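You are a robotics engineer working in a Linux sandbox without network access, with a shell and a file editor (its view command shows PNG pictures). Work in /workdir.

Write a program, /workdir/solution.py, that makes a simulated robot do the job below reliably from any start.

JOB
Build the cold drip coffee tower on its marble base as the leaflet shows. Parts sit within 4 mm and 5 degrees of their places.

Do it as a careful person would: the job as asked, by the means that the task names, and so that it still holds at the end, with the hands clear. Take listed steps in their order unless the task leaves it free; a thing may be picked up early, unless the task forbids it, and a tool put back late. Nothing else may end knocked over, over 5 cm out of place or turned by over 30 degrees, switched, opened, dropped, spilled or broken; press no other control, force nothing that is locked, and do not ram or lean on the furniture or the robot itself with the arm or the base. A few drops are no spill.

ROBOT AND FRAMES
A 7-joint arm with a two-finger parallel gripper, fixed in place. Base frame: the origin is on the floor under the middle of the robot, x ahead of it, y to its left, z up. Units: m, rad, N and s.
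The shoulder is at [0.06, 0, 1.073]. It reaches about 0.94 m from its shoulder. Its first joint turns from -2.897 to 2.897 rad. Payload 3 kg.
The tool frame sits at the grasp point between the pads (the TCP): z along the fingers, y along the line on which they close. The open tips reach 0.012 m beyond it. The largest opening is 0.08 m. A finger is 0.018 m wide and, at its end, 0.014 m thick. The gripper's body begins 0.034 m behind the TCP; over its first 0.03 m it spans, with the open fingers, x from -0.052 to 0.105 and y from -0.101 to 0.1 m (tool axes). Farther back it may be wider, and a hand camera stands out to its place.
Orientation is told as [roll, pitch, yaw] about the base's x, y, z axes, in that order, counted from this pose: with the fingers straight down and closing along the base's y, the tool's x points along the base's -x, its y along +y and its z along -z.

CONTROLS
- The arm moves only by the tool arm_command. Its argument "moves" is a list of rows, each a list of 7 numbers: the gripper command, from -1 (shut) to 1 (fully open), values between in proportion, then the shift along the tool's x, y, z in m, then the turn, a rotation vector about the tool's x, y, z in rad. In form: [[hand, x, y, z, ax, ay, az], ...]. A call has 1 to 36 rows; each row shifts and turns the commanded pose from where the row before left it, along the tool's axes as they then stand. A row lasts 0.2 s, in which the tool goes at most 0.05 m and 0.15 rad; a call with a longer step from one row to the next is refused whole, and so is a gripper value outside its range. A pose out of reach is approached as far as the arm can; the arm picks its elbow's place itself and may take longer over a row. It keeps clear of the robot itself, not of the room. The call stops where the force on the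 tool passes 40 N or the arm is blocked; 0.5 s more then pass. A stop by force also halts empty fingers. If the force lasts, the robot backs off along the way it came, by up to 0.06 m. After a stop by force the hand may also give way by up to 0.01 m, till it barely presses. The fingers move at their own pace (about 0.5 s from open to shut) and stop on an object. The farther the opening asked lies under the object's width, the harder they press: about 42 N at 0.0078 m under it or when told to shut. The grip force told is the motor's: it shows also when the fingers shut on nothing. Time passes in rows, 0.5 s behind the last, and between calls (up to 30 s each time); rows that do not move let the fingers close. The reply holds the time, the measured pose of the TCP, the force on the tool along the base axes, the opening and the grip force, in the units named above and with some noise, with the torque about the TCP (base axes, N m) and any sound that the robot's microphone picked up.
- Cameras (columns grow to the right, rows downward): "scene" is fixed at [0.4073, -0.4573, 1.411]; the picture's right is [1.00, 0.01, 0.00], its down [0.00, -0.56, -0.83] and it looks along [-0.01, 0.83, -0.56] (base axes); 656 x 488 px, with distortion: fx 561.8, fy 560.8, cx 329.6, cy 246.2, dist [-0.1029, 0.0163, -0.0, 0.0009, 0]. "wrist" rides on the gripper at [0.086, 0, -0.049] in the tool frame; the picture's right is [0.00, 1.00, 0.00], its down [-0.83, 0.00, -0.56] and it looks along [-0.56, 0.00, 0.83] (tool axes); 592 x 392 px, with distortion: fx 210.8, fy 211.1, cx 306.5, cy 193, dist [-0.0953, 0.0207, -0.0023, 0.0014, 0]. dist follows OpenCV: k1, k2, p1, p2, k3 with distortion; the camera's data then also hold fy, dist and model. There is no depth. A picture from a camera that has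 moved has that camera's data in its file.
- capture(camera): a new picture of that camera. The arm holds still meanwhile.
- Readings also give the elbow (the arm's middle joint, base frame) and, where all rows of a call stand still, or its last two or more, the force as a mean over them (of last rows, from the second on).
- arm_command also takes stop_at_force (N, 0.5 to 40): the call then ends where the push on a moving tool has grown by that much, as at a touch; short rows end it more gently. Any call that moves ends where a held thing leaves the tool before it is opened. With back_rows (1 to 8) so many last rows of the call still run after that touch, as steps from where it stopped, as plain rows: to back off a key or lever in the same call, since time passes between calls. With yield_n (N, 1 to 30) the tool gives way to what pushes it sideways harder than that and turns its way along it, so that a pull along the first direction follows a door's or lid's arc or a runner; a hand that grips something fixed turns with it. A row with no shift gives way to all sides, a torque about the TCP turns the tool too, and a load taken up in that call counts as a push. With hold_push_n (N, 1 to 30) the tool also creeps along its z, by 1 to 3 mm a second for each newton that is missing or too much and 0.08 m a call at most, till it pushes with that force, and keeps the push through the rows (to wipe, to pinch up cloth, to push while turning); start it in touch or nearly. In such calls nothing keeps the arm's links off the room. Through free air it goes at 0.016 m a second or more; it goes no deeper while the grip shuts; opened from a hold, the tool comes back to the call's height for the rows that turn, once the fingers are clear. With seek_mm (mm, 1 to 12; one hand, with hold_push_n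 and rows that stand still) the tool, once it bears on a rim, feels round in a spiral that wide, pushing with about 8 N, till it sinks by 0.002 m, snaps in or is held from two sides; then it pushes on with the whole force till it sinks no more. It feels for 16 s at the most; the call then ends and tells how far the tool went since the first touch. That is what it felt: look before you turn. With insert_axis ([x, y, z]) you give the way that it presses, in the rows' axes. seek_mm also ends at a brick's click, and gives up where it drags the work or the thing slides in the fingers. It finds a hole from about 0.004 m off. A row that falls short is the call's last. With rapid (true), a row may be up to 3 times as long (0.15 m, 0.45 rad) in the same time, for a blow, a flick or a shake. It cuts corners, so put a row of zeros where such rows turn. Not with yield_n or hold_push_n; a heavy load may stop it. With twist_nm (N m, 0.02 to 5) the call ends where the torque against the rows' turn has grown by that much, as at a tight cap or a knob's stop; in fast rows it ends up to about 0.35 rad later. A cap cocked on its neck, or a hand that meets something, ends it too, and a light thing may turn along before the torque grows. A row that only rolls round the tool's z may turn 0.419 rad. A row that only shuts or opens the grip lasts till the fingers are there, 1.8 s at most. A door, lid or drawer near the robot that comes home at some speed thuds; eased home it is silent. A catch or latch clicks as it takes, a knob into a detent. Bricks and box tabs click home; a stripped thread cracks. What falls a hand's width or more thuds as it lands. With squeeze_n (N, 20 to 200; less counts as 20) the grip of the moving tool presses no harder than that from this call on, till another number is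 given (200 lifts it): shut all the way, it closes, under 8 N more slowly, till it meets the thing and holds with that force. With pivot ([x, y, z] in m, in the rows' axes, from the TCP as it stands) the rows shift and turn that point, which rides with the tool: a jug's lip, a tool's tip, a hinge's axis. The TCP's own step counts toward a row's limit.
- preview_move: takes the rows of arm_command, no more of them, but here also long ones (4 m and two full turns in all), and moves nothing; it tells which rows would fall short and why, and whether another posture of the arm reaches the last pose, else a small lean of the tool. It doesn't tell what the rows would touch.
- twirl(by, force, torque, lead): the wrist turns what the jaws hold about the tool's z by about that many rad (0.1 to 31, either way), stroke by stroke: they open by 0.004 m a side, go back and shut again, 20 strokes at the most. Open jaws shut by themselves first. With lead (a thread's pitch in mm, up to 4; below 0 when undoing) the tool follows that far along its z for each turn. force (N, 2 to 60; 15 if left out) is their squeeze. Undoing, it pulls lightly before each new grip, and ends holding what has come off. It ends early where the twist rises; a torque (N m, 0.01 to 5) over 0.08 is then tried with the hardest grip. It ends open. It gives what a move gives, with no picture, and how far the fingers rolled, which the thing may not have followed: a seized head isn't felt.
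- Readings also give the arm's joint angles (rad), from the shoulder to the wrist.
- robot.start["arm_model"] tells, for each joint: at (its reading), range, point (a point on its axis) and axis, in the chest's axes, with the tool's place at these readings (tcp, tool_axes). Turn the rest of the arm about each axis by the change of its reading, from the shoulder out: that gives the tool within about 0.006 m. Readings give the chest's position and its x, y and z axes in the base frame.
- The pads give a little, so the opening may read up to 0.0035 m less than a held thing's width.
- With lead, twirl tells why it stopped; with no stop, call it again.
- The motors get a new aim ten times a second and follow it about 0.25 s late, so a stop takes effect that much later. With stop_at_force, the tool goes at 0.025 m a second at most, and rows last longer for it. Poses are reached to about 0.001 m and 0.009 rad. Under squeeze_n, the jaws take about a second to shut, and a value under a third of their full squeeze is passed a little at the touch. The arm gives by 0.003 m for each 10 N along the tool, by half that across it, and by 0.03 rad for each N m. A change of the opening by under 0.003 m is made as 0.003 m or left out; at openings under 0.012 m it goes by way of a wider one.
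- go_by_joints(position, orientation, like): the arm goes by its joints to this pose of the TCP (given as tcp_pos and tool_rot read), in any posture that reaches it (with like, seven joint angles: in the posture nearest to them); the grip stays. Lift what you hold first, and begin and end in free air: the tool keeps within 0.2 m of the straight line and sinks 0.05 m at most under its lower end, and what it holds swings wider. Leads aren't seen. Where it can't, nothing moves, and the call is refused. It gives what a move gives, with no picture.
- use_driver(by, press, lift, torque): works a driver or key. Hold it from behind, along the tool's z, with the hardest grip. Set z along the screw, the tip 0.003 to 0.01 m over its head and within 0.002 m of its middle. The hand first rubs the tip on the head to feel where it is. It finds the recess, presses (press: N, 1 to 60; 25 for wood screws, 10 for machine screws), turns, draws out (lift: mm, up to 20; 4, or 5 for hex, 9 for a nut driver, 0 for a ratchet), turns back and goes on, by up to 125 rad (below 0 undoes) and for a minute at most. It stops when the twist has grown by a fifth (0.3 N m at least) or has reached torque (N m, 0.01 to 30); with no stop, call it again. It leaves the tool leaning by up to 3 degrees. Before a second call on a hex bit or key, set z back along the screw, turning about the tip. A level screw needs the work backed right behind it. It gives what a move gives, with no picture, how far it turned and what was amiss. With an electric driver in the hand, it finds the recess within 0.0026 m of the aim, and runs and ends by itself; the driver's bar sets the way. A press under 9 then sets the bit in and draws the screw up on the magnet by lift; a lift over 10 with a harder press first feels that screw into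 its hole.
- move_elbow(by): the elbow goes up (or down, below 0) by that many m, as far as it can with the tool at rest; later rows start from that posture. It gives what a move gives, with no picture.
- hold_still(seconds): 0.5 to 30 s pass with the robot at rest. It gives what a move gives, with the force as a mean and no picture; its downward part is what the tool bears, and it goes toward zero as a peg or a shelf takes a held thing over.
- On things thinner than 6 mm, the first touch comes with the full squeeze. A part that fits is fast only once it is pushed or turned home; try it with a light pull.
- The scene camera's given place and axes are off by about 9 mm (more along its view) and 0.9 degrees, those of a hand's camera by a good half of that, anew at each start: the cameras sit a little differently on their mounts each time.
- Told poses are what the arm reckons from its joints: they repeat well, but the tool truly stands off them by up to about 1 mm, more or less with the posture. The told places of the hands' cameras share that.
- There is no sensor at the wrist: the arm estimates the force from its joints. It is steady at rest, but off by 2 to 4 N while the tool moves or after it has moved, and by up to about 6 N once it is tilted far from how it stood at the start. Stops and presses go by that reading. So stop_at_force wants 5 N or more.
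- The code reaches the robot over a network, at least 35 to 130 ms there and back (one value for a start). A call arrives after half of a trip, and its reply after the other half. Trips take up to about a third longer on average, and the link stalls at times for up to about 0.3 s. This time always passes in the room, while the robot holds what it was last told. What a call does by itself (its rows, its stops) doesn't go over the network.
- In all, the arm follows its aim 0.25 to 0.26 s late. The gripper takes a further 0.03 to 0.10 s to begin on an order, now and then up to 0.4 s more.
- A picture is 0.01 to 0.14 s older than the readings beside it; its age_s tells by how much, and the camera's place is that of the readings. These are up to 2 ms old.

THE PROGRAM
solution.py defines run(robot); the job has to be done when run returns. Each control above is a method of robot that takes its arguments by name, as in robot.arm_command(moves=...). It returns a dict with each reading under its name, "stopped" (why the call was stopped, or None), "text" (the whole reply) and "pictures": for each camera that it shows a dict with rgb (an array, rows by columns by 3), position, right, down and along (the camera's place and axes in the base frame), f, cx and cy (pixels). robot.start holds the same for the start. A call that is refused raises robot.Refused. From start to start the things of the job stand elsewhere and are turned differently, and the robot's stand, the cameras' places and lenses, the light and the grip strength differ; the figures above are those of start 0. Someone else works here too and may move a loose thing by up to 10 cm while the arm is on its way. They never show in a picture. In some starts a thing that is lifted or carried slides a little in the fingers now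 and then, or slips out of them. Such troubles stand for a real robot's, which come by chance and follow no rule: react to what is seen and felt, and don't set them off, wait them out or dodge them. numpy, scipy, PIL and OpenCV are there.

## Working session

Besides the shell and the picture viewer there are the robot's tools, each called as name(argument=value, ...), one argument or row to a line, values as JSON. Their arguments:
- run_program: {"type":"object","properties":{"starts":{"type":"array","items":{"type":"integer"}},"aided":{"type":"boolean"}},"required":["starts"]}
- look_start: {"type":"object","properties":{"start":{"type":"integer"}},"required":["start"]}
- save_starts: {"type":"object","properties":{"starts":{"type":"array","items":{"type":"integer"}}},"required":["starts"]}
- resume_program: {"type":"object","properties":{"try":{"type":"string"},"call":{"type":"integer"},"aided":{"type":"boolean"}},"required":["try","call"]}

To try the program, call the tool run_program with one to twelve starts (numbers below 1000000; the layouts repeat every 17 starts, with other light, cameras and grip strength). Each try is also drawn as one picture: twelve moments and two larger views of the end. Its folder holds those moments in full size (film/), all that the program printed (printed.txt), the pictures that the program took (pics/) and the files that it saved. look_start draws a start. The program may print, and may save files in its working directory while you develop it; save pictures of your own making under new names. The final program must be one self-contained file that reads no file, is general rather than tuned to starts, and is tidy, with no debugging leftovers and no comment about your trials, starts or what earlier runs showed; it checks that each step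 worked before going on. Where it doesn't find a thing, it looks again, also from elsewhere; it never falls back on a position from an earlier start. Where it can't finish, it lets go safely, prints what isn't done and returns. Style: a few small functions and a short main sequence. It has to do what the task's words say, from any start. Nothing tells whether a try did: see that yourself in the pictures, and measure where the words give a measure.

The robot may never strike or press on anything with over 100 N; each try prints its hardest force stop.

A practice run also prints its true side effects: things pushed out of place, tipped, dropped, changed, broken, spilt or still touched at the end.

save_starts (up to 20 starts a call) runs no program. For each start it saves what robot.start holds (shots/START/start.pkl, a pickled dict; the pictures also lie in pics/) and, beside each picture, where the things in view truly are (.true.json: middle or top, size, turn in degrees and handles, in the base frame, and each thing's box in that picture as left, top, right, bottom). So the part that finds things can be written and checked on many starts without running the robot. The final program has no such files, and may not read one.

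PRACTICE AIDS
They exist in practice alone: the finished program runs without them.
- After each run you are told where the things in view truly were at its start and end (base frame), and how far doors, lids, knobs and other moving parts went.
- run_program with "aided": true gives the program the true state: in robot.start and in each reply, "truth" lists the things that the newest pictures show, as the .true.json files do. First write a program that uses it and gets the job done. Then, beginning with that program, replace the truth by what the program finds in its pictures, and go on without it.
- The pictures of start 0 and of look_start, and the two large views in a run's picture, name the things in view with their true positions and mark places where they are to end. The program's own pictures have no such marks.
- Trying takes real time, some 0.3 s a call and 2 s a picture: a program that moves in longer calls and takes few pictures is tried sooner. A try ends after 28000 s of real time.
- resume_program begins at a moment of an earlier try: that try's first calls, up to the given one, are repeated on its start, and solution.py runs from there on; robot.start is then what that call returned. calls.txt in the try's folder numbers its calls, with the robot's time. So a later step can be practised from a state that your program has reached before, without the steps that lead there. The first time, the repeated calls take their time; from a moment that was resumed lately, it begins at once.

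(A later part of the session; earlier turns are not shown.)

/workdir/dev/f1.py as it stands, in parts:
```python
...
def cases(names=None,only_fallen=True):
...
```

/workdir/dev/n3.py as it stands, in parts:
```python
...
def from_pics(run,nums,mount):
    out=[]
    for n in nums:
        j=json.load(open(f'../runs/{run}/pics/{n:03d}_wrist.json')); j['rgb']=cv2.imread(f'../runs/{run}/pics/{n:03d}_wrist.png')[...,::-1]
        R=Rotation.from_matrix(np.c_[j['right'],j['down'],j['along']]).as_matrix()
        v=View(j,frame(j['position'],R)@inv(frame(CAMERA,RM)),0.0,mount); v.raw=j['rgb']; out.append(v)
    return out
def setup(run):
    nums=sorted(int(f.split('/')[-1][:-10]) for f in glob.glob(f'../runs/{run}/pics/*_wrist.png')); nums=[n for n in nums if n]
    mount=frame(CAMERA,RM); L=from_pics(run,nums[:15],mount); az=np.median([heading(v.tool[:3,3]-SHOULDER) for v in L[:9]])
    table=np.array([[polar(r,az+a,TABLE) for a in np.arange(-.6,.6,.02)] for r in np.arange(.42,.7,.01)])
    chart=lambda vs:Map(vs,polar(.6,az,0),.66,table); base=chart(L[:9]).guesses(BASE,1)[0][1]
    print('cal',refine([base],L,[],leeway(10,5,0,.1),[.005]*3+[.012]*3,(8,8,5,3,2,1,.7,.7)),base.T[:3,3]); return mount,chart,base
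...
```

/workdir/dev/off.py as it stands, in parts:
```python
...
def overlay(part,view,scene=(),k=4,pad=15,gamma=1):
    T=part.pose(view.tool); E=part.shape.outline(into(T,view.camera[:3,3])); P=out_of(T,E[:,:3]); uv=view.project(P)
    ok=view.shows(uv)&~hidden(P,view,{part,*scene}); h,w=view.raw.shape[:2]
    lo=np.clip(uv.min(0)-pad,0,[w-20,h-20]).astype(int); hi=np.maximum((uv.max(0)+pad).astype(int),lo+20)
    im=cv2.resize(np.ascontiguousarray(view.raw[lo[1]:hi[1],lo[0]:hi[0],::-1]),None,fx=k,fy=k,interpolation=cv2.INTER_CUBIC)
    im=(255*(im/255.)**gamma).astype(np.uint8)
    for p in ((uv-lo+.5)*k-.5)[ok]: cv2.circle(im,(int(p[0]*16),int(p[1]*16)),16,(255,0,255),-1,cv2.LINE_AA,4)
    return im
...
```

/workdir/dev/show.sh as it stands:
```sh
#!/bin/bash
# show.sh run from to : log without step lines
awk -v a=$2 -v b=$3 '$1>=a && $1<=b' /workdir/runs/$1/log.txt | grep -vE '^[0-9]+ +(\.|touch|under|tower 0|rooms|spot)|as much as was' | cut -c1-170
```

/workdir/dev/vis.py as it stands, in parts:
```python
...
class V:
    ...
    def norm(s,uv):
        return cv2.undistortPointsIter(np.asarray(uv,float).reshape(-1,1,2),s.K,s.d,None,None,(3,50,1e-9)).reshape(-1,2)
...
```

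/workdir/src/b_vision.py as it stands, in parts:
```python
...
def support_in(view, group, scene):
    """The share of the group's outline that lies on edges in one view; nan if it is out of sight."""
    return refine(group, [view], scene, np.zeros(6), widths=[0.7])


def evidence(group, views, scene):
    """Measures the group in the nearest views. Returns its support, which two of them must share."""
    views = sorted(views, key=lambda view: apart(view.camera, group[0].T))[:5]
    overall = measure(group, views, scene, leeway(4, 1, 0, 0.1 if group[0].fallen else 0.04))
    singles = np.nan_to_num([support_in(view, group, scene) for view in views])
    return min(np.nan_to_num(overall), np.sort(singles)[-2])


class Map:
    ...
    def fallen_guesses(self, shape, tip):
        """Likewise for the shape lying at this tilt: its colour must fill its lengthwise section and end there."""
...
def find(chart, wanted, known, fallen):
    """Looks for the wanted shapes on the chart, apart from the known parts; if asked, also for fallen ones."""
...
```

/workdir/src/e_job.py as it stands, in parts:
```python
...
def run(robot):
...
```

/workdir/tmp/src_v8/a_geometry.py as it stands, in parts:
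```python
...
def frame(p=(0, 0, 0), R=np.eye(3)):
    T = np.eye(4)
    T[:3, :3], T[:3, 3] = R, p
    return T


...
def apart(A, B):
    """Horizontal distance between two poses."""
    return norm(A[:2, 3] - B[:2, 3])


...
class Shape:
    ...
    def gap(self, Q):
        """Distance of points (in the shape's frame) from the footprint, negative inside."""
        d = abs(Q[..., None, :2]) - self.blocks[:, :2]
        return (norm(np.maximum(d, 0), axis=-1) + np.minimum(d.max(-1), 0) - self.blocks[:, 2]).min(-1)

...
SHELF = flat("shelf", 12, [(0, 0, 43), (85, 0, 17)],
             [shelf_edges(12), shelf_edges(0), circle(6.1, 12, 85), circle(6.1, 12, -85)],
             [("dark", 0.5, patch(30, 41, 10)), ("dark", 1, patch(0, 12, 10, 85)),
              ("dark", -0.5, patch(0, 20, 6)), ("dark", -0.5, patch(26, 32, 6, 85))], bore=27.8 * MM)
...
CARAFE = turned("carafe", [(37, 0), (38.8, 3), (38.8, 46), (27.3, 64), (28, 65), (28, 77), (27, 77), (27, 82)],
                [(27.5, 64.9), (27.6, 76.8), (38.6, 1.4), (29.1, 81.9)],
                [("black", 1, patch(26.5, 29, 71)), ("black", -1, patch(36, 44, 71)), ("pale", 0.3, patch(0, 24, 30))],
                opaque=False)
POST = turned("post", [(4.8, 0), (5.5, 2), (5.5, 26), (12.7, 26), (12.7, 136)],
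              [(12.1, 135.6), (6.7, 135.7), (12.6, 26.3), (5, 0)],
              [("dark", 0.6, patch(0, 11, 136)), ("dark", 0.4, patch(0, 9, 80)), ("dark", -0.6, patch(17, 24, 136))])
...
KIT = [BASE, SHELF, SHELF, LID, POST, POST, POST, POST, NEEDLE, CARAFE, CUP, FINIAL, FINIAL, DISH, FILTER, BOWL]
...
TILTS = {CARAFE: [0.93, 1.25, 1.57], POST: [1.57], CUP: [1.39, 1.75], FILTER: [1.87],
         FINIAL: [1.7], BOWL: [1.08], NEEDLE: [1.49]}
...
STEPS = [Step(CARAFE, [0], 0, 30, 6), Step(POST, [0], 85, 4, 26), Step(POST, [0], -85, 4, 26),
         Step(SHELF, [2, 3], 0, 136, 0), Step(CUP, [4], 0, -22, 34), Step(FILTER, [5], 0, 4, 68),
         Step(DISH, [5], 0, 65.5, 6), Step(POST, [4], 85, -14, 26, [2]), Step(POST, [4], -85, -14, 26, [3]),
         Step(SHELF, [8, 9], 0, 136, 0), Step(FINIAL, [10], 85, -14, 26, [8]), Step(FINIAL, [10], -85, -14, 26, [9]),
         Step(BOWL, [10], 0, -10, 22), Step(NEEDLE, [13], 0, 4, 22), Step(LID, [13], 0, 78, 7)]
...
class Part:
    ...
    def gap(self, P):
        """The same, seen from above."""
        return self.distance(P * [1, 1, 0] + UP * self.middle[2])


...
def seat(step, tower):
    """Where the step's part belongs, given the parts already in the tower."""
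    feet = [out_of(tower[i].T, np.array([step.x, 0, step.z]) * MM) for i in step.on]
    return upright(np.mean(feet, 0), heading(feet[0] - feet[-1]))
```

```bash
cd /workdir; for r in 047_start1001 047_start1006 047_start1011; do echo == $r; dev/show.sh $r 60 2000 | grep -vE 'placing|width|held|seen 0' | head -70; done
```

```text
== 047_start1001
65 calibrated 0.633 <0.4 0.8 0.3 y-0.4> [86.5 1.80 -48.5]
65 found ((dish <0.8 0.3 0.6>) (needle <0.4 0.2 1.1>) (filter <1.0 0.4 0.7>) (shelf <0.7 0.5 -0.2 y0.0>) (post <0.4 0.2 -0.3>) (finial <0.3 0.4 0.7>) (post <0.5 0.3 0.6>)
65 card 0.76 [314.2 883.1 -46.6]
65 card 0.575 [693.3 509.3 134.9]
65 STEP 1 carafe 26.6 [-0.01 -0.00]
89 DROP at seat carafe 9
92 TROUBLE the carafe has slipped out of the fingers
108 found () missing (carafe)
126  seat 0.535 <0.7 0.7 1.0> d[0.64 -0.05 0.44] tilt 0.0
126 STEP 2 post 11.7 [-0.76 0.30]
150 DROP at seat post 9
153 TROUBLE the post has slipped out of the fingers
170 found ((post FALLEN <-25.4 -83.0 -61.0>)) missing ()
170  seat 0 <0.3 0.5 0.8> d[0.00 0.00 0.00] tilt 0.0
170  bed -1000 -1000
170 STEP 2 post 12.2 [-0.69 0.45]
194 miss 48.8 0.006 [0.67 1.13 0.94 0.38 0.45] [0.67 1.13 0.99 0.38 0.45]
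194 TROUBLE the arm did not get where it was sent
215  down 1.13 <-0.3 0.9 -38.4> [-1.40 -0.90 4.50]
234 found () missing ()
234  seat 0 <0.3 0.5 0.8> d[0.00 0.00 0.00] tilt 0.0
234  bed -1000 -1000
234 STEP 2 post 12.2 [2.46 -0.45]
254 miss 47.5 0.00424 [0.67 1.13 0.94 -0.13 -0.45] [0.67 1.13 0.99 -0.13 -0.45]
254 TROUBLE the arm did not get where it was sent
280  down 0.657 <2.6 1.6 -39.8 T1> [0.50 -1.00 3.40]
301 tower followed <0.6 0.6 0.2 y-0.4>
301 found () missing ()
301  seat 0 <0.3 0.5 0.8> d[-0.23 -0.31 0.56] tilt 0.0
301  bed -1000 -1000
301 STEP 2 post 7.36 [0.88 0.15]
322 miss 48.9 0.00332 [0.67 1.13 0.94 0.13 0.15] [0.67 1.13 0.99 0.13 0.15]
322 TROUBLE the arm did not get where it was sent
346  down 1.14 <0.1 -0.4 -39.3 T1> [1.00 -2.50 4.10]
366 found () missing ()
366  seat 0 <0.6 -0.1 0.2> d[0.00 0.00 0.00] tilt 0.0
366  bed -1000 -1000
366 STEP 2 post 7.47 [-2.08 -0.45]
389 miss 48.4 0.0039 [0.67 1.13 0.94 0.04 -0.45] [0.67 1.13 0.99 0.04 -0.45]
389 TROUBLE the arm did not get where it was sent
411  down 0.496 <0.2 0.7 -40.0> [0.20 0.20 4.40]
== 047_start1006
65 calibrated 0.688 <-0.6 0.4 -0.6 y0.4> [84.9 0.38 -44.2]
65 found ((dish <0.2 -0.3 -0.9>) (needle <0.2 0.2 0.3>) (shelf <0.4 -0.1 -1.3 y-0.1>) (filter <-0.4 -0.3 1.3>) (finial <0.3 -0.2 -0.8>) (post <-0.6 0.5 -0.1>) (lid <-0.6 
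65 card 0.762 [294.6 829.0 -45.0]
65 card 0.628 [692.6 438.7 135.1]
65 card 0.502 [961.7 974.1 134.8]
65 STEP 1 carafe 29 [0.01 -0.00]
91 DROP at seat carafe 9
94 TROUBLE the carafe has slipped out of the fingers
110 found () missing (carafe)
128  seat 0.548 <0.4 0.4 -0.3> d[-0.03 0.15 0.28] tilt 0.0
128 STEP 2 post 9.01 [-0.60 0.15]
152 DROP at seat post 9
155 TROUBLE the post has slipped out of the fingers
171 found ((post FALLEN <-119.0 -262.9 -60.3>)) missing ()
171  seat 0 <-0.7 -0.5 -0.6> d[0.00 0.00 0.00] tilt 0.0
171  bed -1000 3.01
171 STEP 0 post MOVE 6.84 [1.25 -0.50]
194 TROUBLE the fingers did not get the post
207 tower followed <-0.4 0.6 -0.3 y0.4>
207 found ((post FALLEN <3.6 -143.8 -58.9>)) missing ()
207  seat 0 <-0.7 -0.5 -0.6> d[-0.57 -0.22 -0.25] tilt 0.0
207  bed -1000 -1000
207 STEP 2 post 9.18 [-0.52 0.15]
228 miss 47.8 0.00485 [0.58 1.13 0.94 0.04 0.15] [0.58 1.13 0.99 0.03 0.15]
228 TROUBLE the arm did not get where it was sent
249  down 0.631 <-1.2 0.4 -39.8> [-1.80 -0.80 4.90]
268 found () missing ()
268  seat 0 <-0.1 -0.2 -0.3> d[0.00 0.00 0.00] tilt 0.0
268  bed -1000 -1000
268 STEP 2 post 8.89 [1.03 0.15]
291 miss 48.1 0.00298 [0.58 1.13 0.94 0.11 0.15] [0.58 1.13 0.99 0.12 0.15]
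291 TROUBLE the arm did not get where it was sent
314  down 0.852 <0.9 -0.7 -39.9> [0.10 0.90 1.70]
334 found () missing ()
334  seat 0 <-0.1 -0.2 -0.3> d[0.00 0.00 0.00] tilt 0.0
334  bed -1000 -1000
334 STEP 2 post 11.2 [-1.93 -0.60]
359 miss 47.8 0.00397 [0.58 1.13 0.94 0.03 -0.60] [0.58 1.13 0.99 0.02 -0.60]
359 TROUBLE the arm did not get where it was sent
381  down 0.847 <0.3 1.9 -40.9> [-1.20 1.90 4.90]
== 047_start1011
64 calibrated 0.588 <0.3 -0.0 0.2 y-0.1> [86.6 4.22 -46.2]
64 found ((filter <0.5 -0.0 1.5>) (dish <-0.0 -0.5 0.7>) (needle <-0.6 -1.1 1.6>) (finial <-0.4 -0.2 0.6>) (post <-0.3 -0.5 -0.2>) (finial <-0.0 -0.7 0.9>) (post <0.3 -0.
64 card 0.615 [368.8 891.4 -45.2]
64 card 0.562 [763.1 508.3 135.0]
64 STEP 1 carafe 29 [0.09 -0.00]
85 DROP at seat carafe 9
88 TROUBLE the carafe has slipped out of the fingers
104 found () missing (carafe)
122  seat 0.51 <-0.3 -0.6 0.8> d[-0.54 -0.91 0.40] tilt 0.0
122 STEP 2 post 11.4 [-0.78 0.60]
148 DROP at seat post 9
151 TROUBLE the post has slipped out of the fingers
169 found ((post FALLEN <-161.3 -309.9 -59.5>)) missing ()
169  seat 0 <0.6 0.2 0.3> d[0.00 0.00 0.00] tilt 0.0
169  bed -1000 13
169 STEP 0 post MOVE 16.4 [1.29 -0.30]
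192 TROUBLE the fingers did not get the post
209 tower followed <0.2 -0.3 0.5 y-0.1>
209 found () missing (post)
227  seat 0.583 <0.0 0.2 1.0> d[-0.42 0.56 0.49] tilt 0.0
227 STEP 3 post 11.4 [-0.71 0.60]
254 DROP at seat post 9
257 TROUBLE the post has slipped out of the fingers
275 found () missing (post)
293  seat 0.653 <0.1 -0.0 0.9> d[-0.02 -0.65 0.53] tilt 0.0
293 STEP 4 shelf 35.5 [0.31 -0.00]
318 DROP at seat shelf 9
321 TROUBLE the shelf has slipped out of the fingers
337 found () missing (shelf)
355  seat 0.559 <0.2 -0.1 0.5 y0.0> d[-0.45 -0.23 -0.17] tilt 0.0
355 STEP 5 cup 17.9 [0.34 -0.00]
378 DROP at seat cup 9
381 TROUBLE the cup has slipped out of the fingers
397 found () missing (cup)
415  seat 0.484 <0.5 -0.2 1.0> d[0.21 -0.30 0.61] tilt 0.0
415 STEP 6 filter 22 [-0.04 -0.00]
436 DROP at seat filter 9
439 TROUBLE the filter has slipped out of the fingers
455 found () missing (filter)
473  seat 0.331 <0.2 -0.1 1.4> d[-0.29 0.20 -0.01] tilt 0.0
473 STEP 7 dish 16.8 [0.23 -0.00]
497 DROP at seat dish 9
500 TROUBLE the dish has slipped out of the fingers
516 found () missing (dish)
534  seat 0.656 <0.4 -0.4 0.6> d[-0.10 -0.10 -0.69] tilt 0.0
534 STEP 8 post 11.6 [-0.65 0.60]
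559 DROP at seat post 9
562 TROUBLE the post has slipped out of the fingers
578 found ((post FALLEN <-32.4 80.3 -56.9>)) missing ()
578  seat 0 <0.3 -1.0 0.2> d[0.00 0.00 0.00] tilt 0.0
578  bed -1000 -1000
578 STEP 8 post 21 [-0.06 -0.00]
601 TROUBLE the tower is not where it was
624  down 0.929 <-0.8 0.6 -39.3 T1> [-1.60 0.20 0.80]
643 found () missing ()
643  seat 0 <0.6 -0.1 0.5> d[0.00 0.00 0.00] tilt 0.0
643  bed -1000 -1000
643 STEP 8 post 21 [0.47 -0.00]
669 TROUBLE the tower is not where it was
694  down 1.11 <0.7 -0.4 -39.1> [-0.70 0.50 3.50]
713 found () missing ()
713  seat 0 <0.9 -0.1 0.7> d[0.00 0.00 0.00] tilt 0.0
713  bed -1000 -1000
713 STEP 8 post 14.4 [0.99 0.30]
736 TROUBLE the tower is not where it was
759  down 1.08 <0.0 -0.2 -39.2> [-1.10 -0.50 2.70]
778 found () missing ()
778  seat 0 <0.3 0.1 0.5> d[0.00 0.00 0.00] tilt 0.0
778  bed -1000 -1000
778 STEP 8 post 19.2 [-0.41 0.45]
```

```bash
cd /workdir/dev && cat > p13.py <<'EOF'
# false fallen posts
from n3 import *
ims=[]
for run,end,k in(('047_start1001',170,1),('047_start1006',171,1),('047_start1006',207,1),('047_start1011',169,1),('047_start1011',578,7)):
    mount,chart,base=setup(run); n=int(run.split('start')[1])
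    nums=sorted(int(f.split('/')[-1][:-10]) for f in glob.glob(f'../runs/{run}/pics/*_wrist.png')); nums=[x for x in nums if x]
    C=[l.split() for l in open(f'../runs/{run}/calls.txt')]; caps=[int(c[0]) for c in C if c[-1]=='capture']
    use=[nums[i] for i,c in enumerate(caps) if c<=end][-4:]; vs=from_pics(run,use,mount); c=chart(vs)
    loose=find(chart(from_pics(run,nums[:9],mount)),KIT[1:],[base],False)
    tower=[base]
    for st in STEPS[:k]: tower.append(Part(st.shape,seat(st,tower)))
    known=tower+[p for p in loose if p.shape not in[s.shape for s in STEPS[:k]] or p.shape in(POST,SHELF)]
    L=sorted((g for g in c.fallen_guesses(POST,1.57) if all(o.gap(g[1].middle)>POST.blocks[0,2]/2 for o in known)),key=lambda g:-g[0])[:60]
    R=sorted(((evidence([p],vs,known),l,p) for l,p in L),key=lambda r:-r[0]*r[1])[:3]
    for s,l,p in R: print(run,end,'sup %.2f like %.2f'%(s,l),np.round(p.middle,3),[round(float(support_in(v,[p],known)),2) for v in vs])
    p=R[0][2]; ims.append(np.hstack([cv2.resize(overlay(p,v,known,k=3,pad=30),(300,220)) for v in vs]))
cv2.imwrite('../tmp/p1.png',np.vstack(ims))
EOF
OMP_NUM_THREADS=1 timeout 500 python3 p13.py
```

```text
cal 0.6420958917693768 [0.2763 0.5618 0.7382]
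047_start1001 170 sup 0.30 like 0.41 [0.597 0.447 0.752] [0.3, 0.33, nan, nan]
047_start1001 170 sup 0.26 like 0.42 [0.595 0.449 0.752] [0.26, 0.37, nan, nan]
047_start1001 170 sup 0.26 like 0.33 [0.341 0.544 0.752] [0.51, 0.24, 0.3, 0.2]
cal 0.7149759261515941 [0.3449 0.4512 0.7386]
047_start1006 171 sup 0.33 like 0.31 [0.189 0.265 0.752] [0.37, nan, 0.46, 0.22]
047_start1006 171 sup 0.31 like 0.32 [0.171 0.283 0.752] [0.49, nan, 0.37, 0.18]
047_start1006 171 sup 0.25 like 0.36 [0.309 0.36  0.752] [0.32, 0.38, 0.06, 0.09]
cal 0.7149759261515941 [0.3449 0.4512 0.7386]
047_start1006 207 sup 0.30 like 0.41 [0.306 0.393 0.753] [0.41, 0.3, 0.3, 0.19]
047_start1006 207 sup 0.27 like 0.42 [0.31  0.384 0.754] [0.25, 0.36, 0.37, 0.17]
047_start1006 207 sup 0.30 like 0.33 [0.273 0.462 0.752] [0.2, 0.32, 0.32, 0.32]
cal 0.5901883069044735 [0.3695 0.5769 0.7384]
047_start1011 169 sup 0.32 like 0.38 [0.658 0.459 0.751] [0.32, 0.4, nan, nan]
047_start1011 169 sup 0.40 like 0.29 [0.264 0.334 0.752] [0.62, nan, 0.55, 0.3]
047_start1011 169 sup 0.28 like 0.37 [0.669 0.448 0.751] [0.36, 0.28, nan, nan]
cal 0.5901883069044735 [0.3695 0.5769 0.7384]
047_start1011 578 sup 0.43 like 0.45 [0.687 0.432 0.753] [0.43, 0.5, nan, nan]
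047_start1011 578 sup 0.39 like 0.45 [0.679 0.439 0.753] [0.39, 0.42, nan, 0.27]
047_start1011 578 sup 0.40 like 0.23 [0.828 0.264 0.754] [0.42, 0.4, nan, nan]
```

View /workdir/tmp/p1.png

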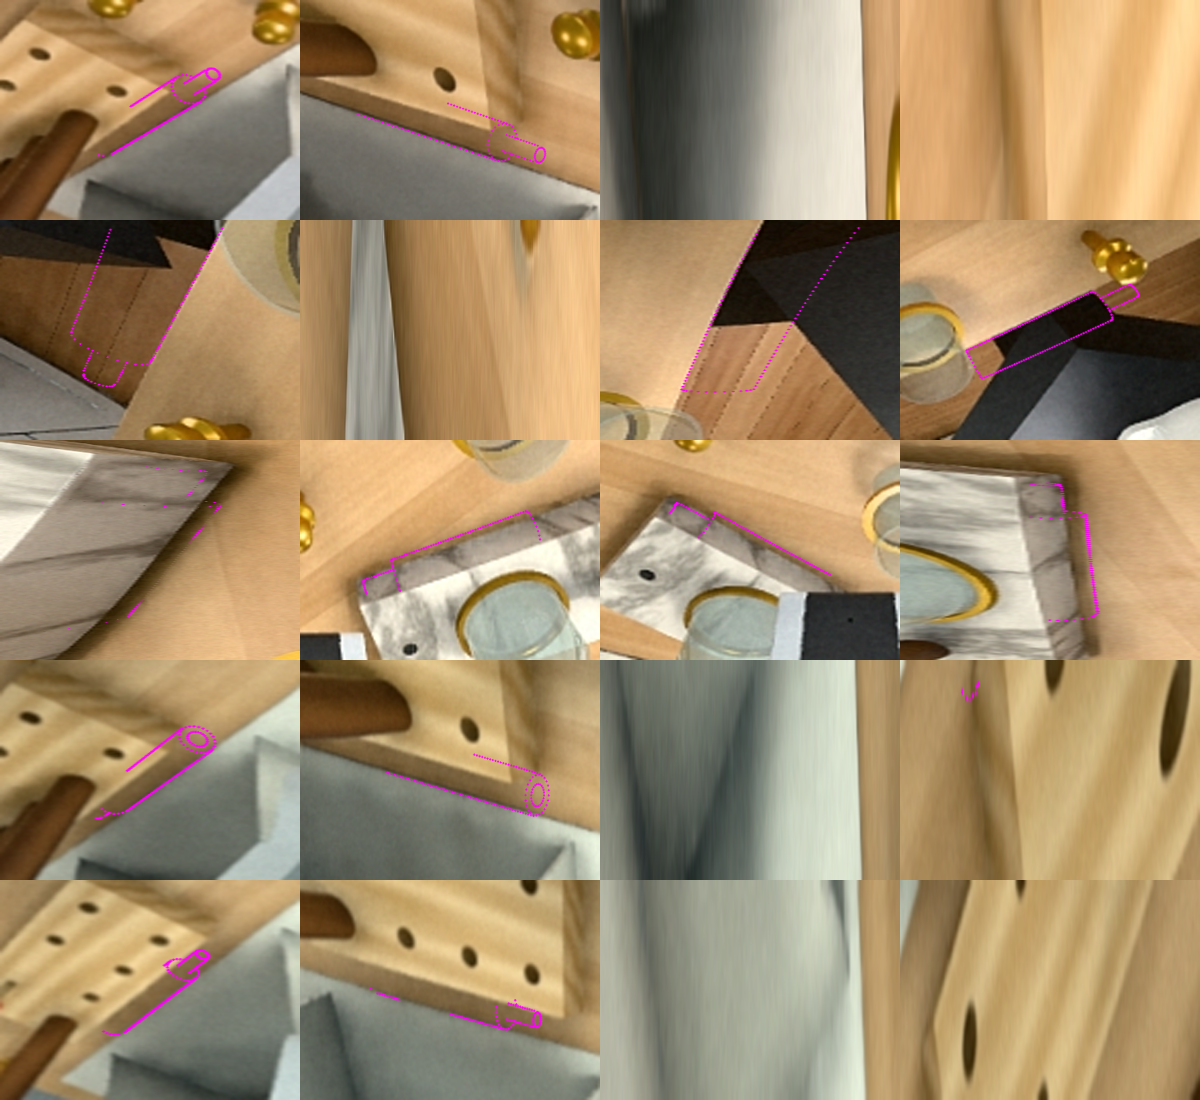

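```bash
cd /workdir && sed -n '/^def accept/,/^def move/p;/^def recover/,/^def assemble/p' src/e_job.py && cat dev/drops.json
```

```text
def accept(bench, step, part):
    """Counts a part that was seen in the step's place to the tower, unless it has to be set in anew."""
    goal, bench.unsure = seat(step, bench.tower), []
    if apart(part.T, goal) > 3 * MM or step.shape is SHELF and angle_between(part.T, goal) > 0.025:
        bench.loose.append(part)
        raise Trouble(f"the {step.shape.name} sits askew")
    bench.tower.append(part)


def inspect(bench, step):
    """Looks at the part that was just set in, from several sides if need be."""
    view, part = bench.view_from(raised(bench.arm.pose, 0.02)), Part(step.shape, seat(step, bench.tower))
    measure(bench.tower, [view], bench.parts + [part], leeway(1, 0.7, 0, 0.006))
    part.T, bench.unsure = seat(step, bench.tower), [part]
    support = refit(part, swivels(part), [view], bench.parts, leeway(0.6, 0, 0, 0.01))
    D.log(" placed", support, D.err(part), D.change(seat(step, bench.tower), part.T))  #D
    if not (support > 0.2 or evidence([part], [view] + bench.look_around(part.middle), bench.tower) > 0.2):
        raise Trouble(f"the {step.shape.name} is not seen in its place")
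    accept(bench, step, part)


def move(bench, part, goals):
def recover(bench):
    """Puts back what is still held and looks around again. A lost part may have dropped into its place."""
    here, step = bench.arm.pose[:3, 3], bench.steps_left[0]
    put_back(bench)
    if bench.arm.load:
        raise Trouble(f"the {bench.arm.load.shape.name} cannot be put down")
    bench.unsure = [part := Part(step.shape, seat(step, bench.tower))]
    update(bench, bench.chart(bench.look_around(here)), fallen=True)
    support = evidence([part], bench.look_around(part.middle), bench.tower) if step.shape in bench.missing else 0
    D.log(" seat", support, D.err(part), D.change(seat(step, bench.tower), part.T))  #D
    if support < 0.3:
        search(bench, fallen=True)
    bench.unsure = []
    if support > 0.2 and step.shape in bench.missing:
        accept(bench, step, part)


def assemble(bench):
{"seat1": 9, "seat2": 9, "seat3": 9, "seat4": 9, "seat5": 9, "seat6": 9, "seat7": 9, "seat8": 9, "seat9": 9, "seat10": 9, "seat11": 9, "seat12": 9, "seat13": 9, "seat14": 9, "seat15": 9}
```

```bash
cd /workdir && for d in runs/*/; do n=$(grep -cE 'DROP post' $d/log.txt 2>/dev/null); [ "${n:-0}" -gt 0 ] && echo $d $n $(ls $d/pics 2>/dev/null| wc -l) $(ls $d | tr '\n' ' '); done; grep -lE 'post has slipped' runs/*/log.txt; ls tmp | head -80; head -50 dev/f10.py
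```

```text
runs/027_start129/ 4 190 calls.pkl calls.txt film film.png log.txt mount.npy pics printed.txt solution.py
runs/027_start130/ 4 182 calls.pkl calls.txt film film.png log.txt mount.npy pics printed.txt solution.py
runs/027_start131/ 4 190 calls.pkl calls.txt film film.png log.txt mount.npy pics printed.txt solution.py
runs/027_start132/ 4 190 calls.pkl calls.txt film film.png log.txt mount.npy pics printed.txt solution.py
runs/027_start133/ 4 180 calls.pkl calls.txt film film.png log.txt mount.npy pics printed.txt solution.py
runs/027_start134/ 4 174 calls.pkl calls.txt film film.png log.txt mount.npy pics printed.txt solution.py
runs/031_start146/ 1 426 calls.pkl calls.txt film film.png log.txt mount.npy pics printed.txt solution.py
runs/031_start147/ 1 166 calls.pkl calls.txt film film.png log.txt mount.npy pics printed.txt solution.py
runs/031_start148/ 1 448 calls.pkl calls.txt film film.png log.txt mount.npy pics printed.txt solution.py
runs/024_start124/log.txt
runs/031_start146/log.txt
runs/031_start147/log.txt
runs/031_start148/log.txt
runs/034_start161/log.txt
runs/047_start1001/log.txt
runs/047_start1006/log.txt
runs/047_start1011/log.txt
a.png
b.png
b_vision_notwood.py
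case_n146.pkl
case_n148.pkl
drops.pkl
f2.png
f6.png
f6a.png
f9a.txt
held.pkl
l.png
m0.png
m1.png
m2.png
map_015_start13.png
map_015_start14.png
map_017_start34.png
map_017_start35.png
map_017_start36.png
map_017_start37.png
map_017_start38.png
map_017_start39.png
map_017_start40.png
map_017_start41.png
map_017_start42.png
map_017_start43.png
map_017_start44.png
map_017_start45.png
n1.png
new.txt
new1.txt
new2.txt
old.txt
p1.png
p3_new.txt
prep_015_start13.pkl
prep_015_start14.pkl
prep_017_start34.pkl
prep_017_start35.pkl
prep_017_start36.pkl
prep_017_start37.pkl
prep_017_start38.pkl
prep_017_start39.pkl
prep_017_start40.pkl
prep_017_start41.pkl
prep_017_start42.pkl
prep_017_start43.pkl
prep_017_start44.pkl
prep_017_start45.pkl
q.py
q2.py
sol_keep.py
solution_v7.py
solution_v8.py
src_v1
src_v2
src_v3
src_v4
src_v5
src_v6
src_v7
src_v8
t_hand.py
t_joints.py
v1.png
from off import *
for r in(.45,):
  q=Part(FINIAL,resting(FINIAL,polar(r,0,0),np.pi,np.pi))
  for T in list(fallen_grips(q))[12:80:3]:
    load=Part(FINIAL,inv(T)@q.T,True)
    print(np.round(coordinates(T)[3:],2),load.rule.width,reachable(T),round(clearance(T,.03,[q],None,[q])*1000),round(column_clearance(T,.03,[q],load,[q],0)*1000),np.round(posture(T),2))
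```

```bash
cd /workdir && for f in f4 f5 f9; do echo "--- $f"; cat dev/$f.py; done; head -40 tmp/f9a.txt; ls -la tmp/drops.pkl
```

```text
--- f4
from p3 import *
D.echo=False
rng=np.random.default_rng(int(sys.argv[2]) if len(sys.argv)>2 else 0)
class B:
    scene=property(lambda s:s.tower+s.loose+s.fixed)
def fake_move(b,part,goals):
    grip,room,goal=plan_move(part,goals,b.scene,b.tried)
    if grip is None: raise Trouble('reach')
    b.loose.remove(part); T=plan_placing(Part(part.shape,inv(grip)@part.T,True),goal,b.scene)[0]
    b.out.append('mv%d(%.1f>%.1f)'%(room*1000,coordinates(grip)[4],coordinates(T)[4])); b.loose.append(Part(part.shape,goal)); return b.loose[-1]
off.move=fake_move
names=sorted(f.split('/')[2] for f in glob.glob('../runs/*/scene.pkl'))
for k in map(int,sys.argv[1].split(',')):
  step=STEPS[k-1]; print('==',k,step.shape.name); res=[]
  for n in names:
    j=load_scene(n); b=B(); b.tower,b.loose,b.fixed,b.spots,b.tried,b.out=j.tower,j.loose,j.fixed,j.spots,[],[]
    for s in STEPS[:k-1]:
        b.tower.append(Part(s.shape,seat(s,b.tower))); b.loose.remove(min([p for p in b.loose if p.shape is s.shape],key=lambda p:b.tower[0].gap(p.middle)))
    p=max([p for p in b.loose if p.shape is step.shape],key=lambda p:b.tower[0].gap(p.middle)); b.loose.remove(p); b.origins={p.shape:p.T}
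    b.loose=[q for q in b.loose if q.shape is not step.shape or q.shape is POST]
    for it in range(500):
        q=Part(p.shape,resting(p.shape,p.T[:2,3]+rng.normal(0,.03+it*3e-4,2),rng.uniform(0,6.28),TILTS[p.shape][-1]))
        P=out_of(q.T,q.shape.edges[:,:3])
        if all(o.distance(P).min()>.002 for o in b.scene if o.shape not in(OVERHANG,)): break
    b.loose.append(q); goal=seat(step,b.tower); t0=time.process_time()
    try:
        tend(b,q,goal); q=b.loose[-1]; grip,room=plan_grip(q,goal,b.scene)
        if grip is None: raise Trouble('none')
        T=plan_placing(Part(q.shape,inv(grip)@q.T,True),goal,b.tower+b.loose[:-1]+b.fixed)[0]
        b.out.append('%d(%.1f>%.1f)'%(room*1000,coordinates(grip)[4],coordinates(T)[4]))
    except Trouble as t:
        rack=b.fixed[0]; o=GRIPS[q.shape].opening*MM
        g=max(min(column_clearance(P,o,b.scene,Part(q.shape,inv(T)@q.T,True),[q],0) for P in (T,standoff(q,T))) for T in fallen_grips(q))
        near=min([p for p in b.scene if p is not q],key=lambda p:p.gap(q.middle)); r,a=coordinates(q.T)[:2]
        b.out.append('FAIL g%d r%.2f h%.1f %s%d'%(g*1000,r,wrap(heading(q.T[:,2])-a),near.shape.name[:5],near.gap(q.middle)*1000))
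    res.append(' '.join(b.out)+' %ds'%(time.process_time()-t0))
  print(' | '.join(res),flush=True)
--- f5
from p3 import *
D.echo=False
j=load_scene('017_start36'); base=j.tower[0]; az=heading(base.T[:3,3]-SHOULDER); rack=j.fixed[0]
print('spots',len(j.spots),[np.round(coordinates(T)[:2]-[0,az],2) for T in roomiest(j.spots,j.scene,CARAFE)])
# free-space map: for radius x heading, range of feasible world leans at the pick
for shape in (CARAFE,FINIAL,BOWL):
  print(shape.name)
  for r in (.4,.5,.6,.7,.78):
    row=[]
    for yaw in np.arange(8)*np.pi/4:
        p=Part(shape,resting(shape,polar(r,az,0),az+yaw,TILTS[shape][0])); best=None
        for T in grip_poses(p,rack):
            th=np.arccos(-T[:3,2]@p.T[:3,2]); o=GRIPS[shape].opening*MM
            room=min(column_clearance(P,o,[p],Part(shape,inv(T)@p.T,True),[p],0) for P in (T,standoff(p,T)))
            if room>.003 and (best is None or th<best[0]): best=(th,room,coordinates(T)[4])
        row.append('%.2f/%2d/%+.1f'%(best[0],best[1]*1000,best[2]) if best else '     -      ')
    print(r,*row)
--- f9
from p3 import *
D.echo=False
rng=np.random.default_rng(int(sys.argv[2]) if len(sys.argv)>2 else 0)
class B:
    scene=property(lambda s:s.tower+s.loose+s.fixed); steps_left=property(lambda s:STEPS[len(s.tower)-1:])
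def fake_move(b,part,goals):
    grip,room,goal=plan_move(part,goals,b.scene,b.tried)
    if grip is None: return part
    b.origins[part.shape].append(part.T)
    if part.shape is FILTER and tilt(goal)<1: goal=upright([*goal[:2,3],TABLE])
    b.loose.remove(part); b.out.append('m%d'%(room*1000)); b.loose.append(Part(part.shape,goal)); return b.loose[-1]
off.move=fake_move
names=sorted(f.split('/')[2] for f in glob.glob('../runs/*/scene.pkl'))
import os
def prepared(n):
    f=f'../tmp/prep_{n}.pkl'
    if not os.path.exists(f):
        j=load_scene(n); b=B(); b.tower,b.loose,b.fixed,b.spots,b.tried,b.out,b.origins=j.tower,j.loose,j.fixed,j.spots,[],[],defaultdict(list)
        make_room(b); order=list(rehearse(STEPS,b.tower,b.loose,b.fixed)); pickle.dump([(p.shape.name,p.T) for p in order],open(f,'wb'))
    j=load_scene(n); b=B(); b.tower,b.fixed,b.spots,b.tried,b.out,b.origins=j.tower,j.fixed,j.spots,[],[],defaultdict(list)
    b.loose=[Part(BY[a],T) for a,T in pickle.load(open(f,'rb'))]; return b
def trial(n,k,tip=None):
    b=prepared(n); step=STEPS[k-1]
    for s in STEPS[:k-1]: b.tower.append(Part(s.shape,seat(s,b.tower))); b.loose.pop(0)
    p=b.loose.pop(0); assert p.shape is step.shape; b.origins[p.shape].append(p.T)
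    for it in range(500):
        q=Part(p.shape,resting(p.shape,p.T[:2,3]+rng.normal(0,.045+it*2e-4,2),rng.uniform(0,6.28),tip or TILTS[p.shape][0 if p.shape is FINIAL else -1]))
        if tip: q.T=resting(p.shape,q.middle,heading(SHOULDER-q.middle),np.pi)
        P=out_of(q.T,q.shape.edges[:,:3])
        if all(o.distance(P).min()>.001 for o in b.scene if o.shape not in(OVERHANG,)): break
    if k==11 and plan_grip(q,seat(step,b.tower),b.scene)[0] is None:
        b.loose.append(q); tend(b,q); q=b.loose.pop()
        if plan_grip(q,seat(step,b.tower),b.scene)[0] is None: b.tower.append(Part(FINIAL,seat(step,b.tower))); b.loose.pop(0); step=STEPS[11]
    b.loose.append(q); goal=seat(step,b.tower); q0=q
    tend(b,q); q=b.loose[-1]; grip,room=plan_grip(q,goal,b.scene)
    if grip is not None: return ' '.join(b.out+['%d'%(room*1000)]),True,b,q0
    g=max([min(column_clearance(P,Part(q.shape,inv(T)@q.T,True).rule.opening*MM,b.scene,Part(q.shape,inv(T)@q.T,True),[q],0) for P in (T,standoff(q,T))) for T in fallen_grips(q)],default=-2)
    near=min([p for p in b.scene if p is not q],key=lambda p:p.gap(q.middle)); r,a=coordinates(q.T)[:2]
    return 'FAIL g%d r%.2f h%.1f %s%d tw%d'%(g*1000,r,wrap(heading(q.T[:,2])-a),near.shape.name[:5],near.gap(q.middle)*1000,b.tower[0].gap(q.middle)*1000),False,b,q0
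if __name__=='__main__':
  for k in map(int,sys.argv[1].split(',')):
    t0=time.time(); R=[trial(n,k,float(sys.argv[3]) if len(sys.argv)>3 else None) for n in names]
    print('==',k,STEPS[k-1].shape.name,sum(r[1] for r in R),'/',len(R),round(time.time()-t0),'s:',' | '.join(r[0] for r in R),flush=True)
== 12 finial 13 / 14 843 s: m13 9 | m13 9 | m13 9 | m11 9 | m13 9 | m4 9 | FAIL g-2 r0.70 h3.1 card'40 tw257 | m4 9 | m13 9 | m13 9 | m13 9 | m13 9 | m13 9 | m13 9
-rw-r--r-- 1 agent agent 220347222 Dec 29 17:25 tmp/drops.pkl
```

```bash
cd /workdir && grep -l drops.pkl dev/*.py; for f in $(grep -l drops.pkl dev/*.py); do echo "--- $f"; cat $f; done | head -120
```

```text
dev/f0.py
dev/f1.py
dev/n4.py
dev/s3.py
--- dev/f0.py
"""collect drop cases: (tag, shape name, views, truth, known parts)"""
from off import *
cases=[]
def add(name,job,V,a,shape):
    vs=[v for i,v in V.items() if a<i<=a+19][:4]
    if len(vs)<2: return
    tr={(t['name'],tuple(round(x,2) for x in t['centre'])):t for v in vs for t in v.truth}
    cases.append((f'{name[-3:]}:{a}',shape,[(dict(v.lens,rgb=v.raw),v.tool,v.mount.copy()) for v in vs],list(tr.values()),job.azimuth))
for d in sorted(glob.glob('../runs/027_*')):
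    name=d.split('/')[-1]; job,V,C=load_run(name)
    for l in open(d+'/log.txt'):
        w=l.split()
        if w[1]=='DROP': add(name,job,V,int(w[0]),w[2])
for r,a,nm in (('120',79,'carafe'),('122',80,'carafe'),('123',310,'filter'),('124',627,'finial'),('118',293,'filter')):
    job,V,C=load_run('024_start'+r); add(r,job,V,a,nm)
pickle.dump(cases,open('../tmp/drops.pkl','wb')); print(len(cases))
--- dev/f1.py
from off import *
BY={s.name:s for s in KIT}
def cases(names=None,only_fallen=True):
    for tag,nm,vs,tr,az in pickle.load(open('../tmp/drops.pkl','rb')):
        if names and nm not in names: continue
        same=[t for t in tr if t['name'].split()[-1]==nm.replace('filter','disc')]
        if not same: continue
        t=min(same,key=lambda t:norm(np.array(t['centre'][:2])-vs[0][1][:2,3])-(t['tilt']>30)*.03)
        if only_fallen and t['tilt']<30: continue
        views=[]
        for p,tool,m in vs: v=View(p,tool,0.0,m); v.raw=p['rgb']; views.append(v)
        known=tparts([u for u in tr if u is not t and u['tilt']<10]); known=[k for k in known if k.shape in KIT]
        table=np.array([[polar(r,az+a,TABLE) for a in np.arange(-.6,.6,.02)] for r in np.arange(.42,.7,.01)])
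        yield tag,BY[nm],Map(views,polar(.6,az,0),.66,table),t,known
if __name__=='__main__':
  for tag,shape,chart,t,known in cases(sys.argv[1:]):
    t0=time.time(); G=[g for tip in TILTS[shape] for g in chart.fallen_guesses(shape,tip)]
    G=[(l,p) for l,p in G if all(k.shape.gap(into(k.T,p.middle))>0 for k in known)]
    G.sort(key=lambda g:-g[0]); out=[]; t1=time.time()
    for rank,(l,p) in enumerate(G[:48]):
        d0=norm((p.middle-t['centre'])[:2])*1000; s=evidence([p],chart.views,known)
        out.append((s,l,rank,d0,norm(p.middle-t['centre'])*1000,np.degrees(tilt(p.T))-t['tilt'],np.degrees(heading(p.T[:,2]))))
    out.sort(reverse=True); f=lambda o:'s%.2f l%.2f #%d d0=%.0f d=%.1f t%.0f y%.0f'%o
    other=[o for o in out if abs(wrap(np.radians(o[6]-out[0][6])))>.4 and o[4]<30][:1]; far=[o for o in out if o[4]>30][:1]
    print(tag,shape.name,t['tilt'],len(G),'|',*map(f,out[:1]),'| alt',*map(f,other),'| far',*['%.2f l%.2f'%o[:2] for o in far],f'{t1-t0:.0f}+{time.time()-t1:.0f}s',flush=True)
--- dev/n4.py
from off import *
R=[]
for tag,nm,vs,tr,az in pickle.load(open('../tmp/drops.pkl','rb')):
    F=[t for t in tr if 'finial' in t['name'] and t['tilt']<5 and t['centre'][2]<.772 and norm(np.array(t['centre'][:2])-vs[0][1][:2,3])<.16]
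    if not F: continue
    views=[View(p,tool,0.0,m) for p,tool,m in vs]
    for t in F:
        known=[k for k in tparts([u for u in tr if u is not t and u['tilt']<10]) if k.shape in KIT]
        R.append([norm(np.array(t['centre'][:2])-vs[0][1][:2,3])]+[evidence([Part(FINIAL,resting(FINIAL,t['centre'],0,tip))],views,known) for tip in(0,np.pi)])
R=np.array(R); print(len(R)); print(np.round(R[np.argsort(R[:,1]-R[:,2])][:14],2).tolist(),np.median(R,0))
--- dev/s3.py
import pickle,numpy as np,collections
R=collections.defaultdict(list)
for tag,nm,vs,tr,az in pickle.load(open('../tmp/drops.pkl','rb')):
    same=[t for t in tr if t['name'].split()[-1]==nm.replace('filter','disc')]
    if not same: R[nm].append('unseen'); continue
    t=min(same,key=lambda t:np.linalg.norm(np.array(t['centre'][:2])-vs[0][1][:2,3])-(t['tilt']>30)*.03)
    R[nm].append('T%d z%d d%d'%(t['tilt'],t['centre'][2]*1000-740,np.linalg.norm(np.array(t['centre'][:2])-vs[0][1][:2,3])*1000))
for k,v in R.items(): print(k,' | '.join(v))
```

```bash
cd /workdir/dev && cat > p14.py <<'EOF'
from f1 import *
for tag,shape,chart,t,known in cases(sys.argv[1:]):
    if shape not in TILTS: continue
    G=[g for tip in TILTS[shape] for g in chart.fallen_guesses(shape,tip)]
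    G=sorted([(l,p) for l,p in G if all(o.gap(p.middle)>shape.blocks[0,2]/2 for o in known)],key=lambda g:-g[0])[:60]
    R=[(evidence([p],chart.views,known),l,norm((p.middle-t['centre'])[:2]),p) for l,p in G]
    best=lambda L:max(L,key=lambda r:r[0]*r[1],default=(0,0,0,None))
    a,b=best([r for r in R if r[2]<.012]),best([r for r in R if r[2]>.07])
    print(tag,shape.name,t['tilt'],'z%.0f'%(t['centre'][2]*1000-740),'true s%.2f l%.2f =%.2f'%(a[0],a[1],a[0]*a[1]),'| false s%.2f l%.2f =%.2f'%(b[0],b[1],b[0]*b[1]),flush=True)
EOF
(OMP_NUM_THREADS=1 timeout 560 python3 p14.py post > ../tmp/a1.txt 2>&1 &); OMP_NUM_THREADS=1 timeout 560 python3 p14.py carafe cup filter finial bowl needle > ../tmp/a2.txt 2>&1; cat ../tmp/a1.txt; sort -k2,2 ../tmp/a2.txt
```

```text
133:370 post 99 z26 true s0.24 l0.56 =0.13 | false s0.27 l0.38 =0.10
129:222 bowl 62 z42 true s0.28 l0.77 =0.21 | false s0.16 l0.33 =0.05
130:222 bowl 62 z42 true s0.35 l0.87 =0.30 | false s0.12 l0.40 =0.05
131:220 bowl 62 z42 true s0.29 l0.89 =0.26 | false s0.17 l0.46 =0.08
132:219 bowl 62 z42 true s0.23 l0.89 =0.20 | false s0.12 l0.51 =0.06
133:186 bowl 62 z42 true s0.34 l0.85 =0.29 | false s0.13 l0.47 =0.06
134:196 bowl 62 z42 true s0.23 l0.80 =0.19 | false s0.15 l0.39 =0.06
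120:79 carafe 90 z39 true s0.31 l0.81 =0.25 | false s0.00 l0.00 =0.00
122:80 carafe 90 z39 true s0.33 l0.81 =0.27 | false s0.08 l0.53 =0.04
132:84 carafe 72 z48 true s0.30 l0.78 =0.23 | false s0.09 l0.56 =0.05
133:81 carafe 174 z44 true s0.12 l0.61 =0.07 | false s0.18 l0.46 =0.08
123:310 filter 107 z15 true s0.44 l0.46 =0.20 | false s0.24 l0.38 =0.09
129:148 filter 107 z15 true s0.49 l0.29 =0.14 | false s0.24 l0.34 =0.08
124:627 finial 97 z13 true s0.30 l0.76 =0.23 | false s0.13 l0.16 =0.02
129:296 finial 97 z13 true s0.40 l0.73 =0.29 | false s0.41 l0.26 =0.11
129:329 finial 97 z13 true s0.41 l0.66 =0.27 | false s0.43 l0.25 =0.11
130:267 finial 97 z13 true s0.46 l0.73 =0.34 | false s0.19 l0.20 =0.04
130:300 finial 93 z14 true s0.26 l0.66 =0.17 | false s0.20 l0.21 =0.04
131:288 finial 97 z13 true s0.43 l0.51 =0.22 | false s0.19 l0.31 =0.06
132:293 finial 97 z13 true s0.39 l0.73 =0.28 | false s0.14 l0.25 =0.03
132:332 finial 97 z13 true s0.37 l0.69 =0.25 | false s0.11 l0.15 =0.02
134:242 finial 97 z13 true s0.39 l0.72 =0.28 | false s0.15 l0.25 =0.04
134:276 finial 97 z13 true s0.45 l0.76 =0.34 | false s0.39 l0.70 =0.27
```

```bash
cd /workdir && for r in 024_start124 031_start146 031_start147 031_start148 034_start161; do echo == $r; grep -E -A4 'post has slipped' runs/$r/log.txt | grep -vE '^[0-9]+ +\.' | cut -c1-200; done
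```

```text
== 024_start124
152 TROUBLE the post has slipped out of the fingers
170 tower followed <-1.3 -1.6 2.5 y0.4>
170 found ((post <-1.0 -0.3 -1.1>)) missing ()
170 rooms ((pos 11) (pos 12) (she 33) (cup 23) (fil 24) (dis 21) (pos 9) (pos 21) (she 21) (fin 25) (fin 18) (bow 15) (nee 20) (lid 30))
170 STEP 2 post 11.1 [-2.03 -0.60]
== 031_start146
204 TROUBLE the post has slipped out of the fingers
221 tower followed <-0.3 1.0 1.3 y0.3>
221 found ((post FALLEN <-0.5 0.1 0.5 T90>)) missing ()
221 rooms ((pos 11) (pos 11) (she 33) (cup 16) (fil 27) (dis 19) (pos 21) (pos 3) (she 15) (fin 28) (fin 20) (bow 23) (nee 20) (lid 30))
221  bed -1000 -1000
== 031_start147
200 TROUBLE the post has slipped out of the fingers
216 tower followed <-0.3 0.3 1.1 y-0.3>
216 found ((post FALLEN <1.2 -5.5 0.5 T90>)) missing ()
216 rooms ((pos 14) (pos 7) (she 33) (cup 23) (fil 27) (dis 35) (pos 7) (pos 21) (she 22) (fin 25) (fin 24) (bow 23) (nee 20) (lid 30))
216 STEP 2 post 13.9 [-1.59 -0.70]
== 031_start148
174 TROUBLE the post has slipped out of the fingers
190 found ((post FALLEN <-0.6 0.0 -1.0 T90>)) missing ()
190 rooms ((pos 9) (pos 12) (she 35) (cup 16) (fil 27) (dis 17) (pos 21) (pos -1000) (she 29) (fin 20) (fin 16) (bow 14) (nee 20) (lid 30))
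190  bed -1000 -1000
190 STEP 2 post 8.69 [-0.37 0.15]
== 034_start161
206 TROUBLE the post has slipped out of the fingers
222 tower followed <0.1 0.1 -0.5 y0.3>
222 found ((post <-0.1 0.4 -1.1>)) missing ()
222 rooms ((pos 9) (she 35) (cup 18) (fil 22) (dis 17) (pos 12) (pos 21) (she 35) (fin 22) (fin 22) (bow 23) (nee 20) (lid 30))
222 STEP 3 post 8.52 [0.99 0.15]
```

```bash
cd /workdir/dev && cat > p15.py <<'EOF'
# true fallen posts
from n3 import *
for run,end in(('031_start146',221),('031_start147',216),('031_start148',190)):
    mount,chart,base=setup(run)
    nums=sorted(int(f.split('/')[-1][:-10]) for f in glob.glob(f'../runs/{run}/pics/*_wrist.png')); nums=[x for x in nums if x]
    C=[l.split() for l in open(f'../runs/{run}/calls.txt')]; caps=[int(c[0]) for c in C if c[-1]=='capture']
    use=[nums[i] for i,c in enumerate(caps) if c<=end][-4:]; vs=from_pics(run,use,mount); c=chart(vs)
    known=[base]+find(chart(from_pics(run,nums[:9],mount)),KIT[1:],[base],False)
    known=[p for p in known if p.shape is not CARAFE]
    L=sorted((g for g in c.fallen_guesses(POST,1.57) if all(o.gap(g[1].middle)>POST.blocks[0,2]/2 for o in known)),key=lambda g:-g[0])[:60]
    R=sorted(((evidence([p],vs,known),l,p) for l,p in L),key=lambda r:-r[0]*r[1])
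    for s,l,p in R[:2]+[r for r in R if apart(frame(r[2].middle),frame(R[0][2].middle))>.07][:1]: print(run,end,'sup %.2f like %.2f'%(s,l),np.round(p.middle,3),[round(float(support_in(v,[p],known)),2) for v in vs])
EOF
OMP_NUM_THREADS=1 timeout 500 python3 p15.py
```

```text
cal 0.6496453464991309 [0.3599 0.3493 0.7389]
031_start146 221 sup 0.53 like 0.45 [0.274 0.516 0.752] [0.48, 0.5, 0.59, 0.55]
031_start146 221 sup 0.46 like 0.45 [0.252 0.528 0.752] [0.37, 0.44, 0.51, 0.52]
031_start146 221 sup 0.33 like 0.37 [0.152 0.298 0.75 ] [0.34, nan, 0.39, 0.28]
cal 0.6482171352199576 [0.2756 0.5029 0.7385]
031_start147 216 sup 0.35 like 0.51 [0.018 0.631 0.752] [0.55, 0.35, 0.29, 0.3]
031_start147 216 sup 0.55 like 0.27 [0.018 0.638 0.752] [0.6, 0.47, 0.49, 0.63]
031_start147 216 sup 0.34 like 0.31 [-0.182  0.756  0.752] [0.34, 0.31, nan, 0.38]
cal 0.5431905630222195 [0.629  0.0354 0.7392]
031_start148 190 sup 0.48 like 0.44 [0.535 0.243 0.752] [0.53, 0.51, 0.43, 0.47]
031_start148 190 sup 0.40 like 0.48 [0.556 0.228 0.752] [0.48, 0.42, 0.33, 0.36]
031_start148 190 sup 0.44 like 0.23 [0.702 0.566 0.749] [0.62, 0.53, 0.15, 0.33]
```

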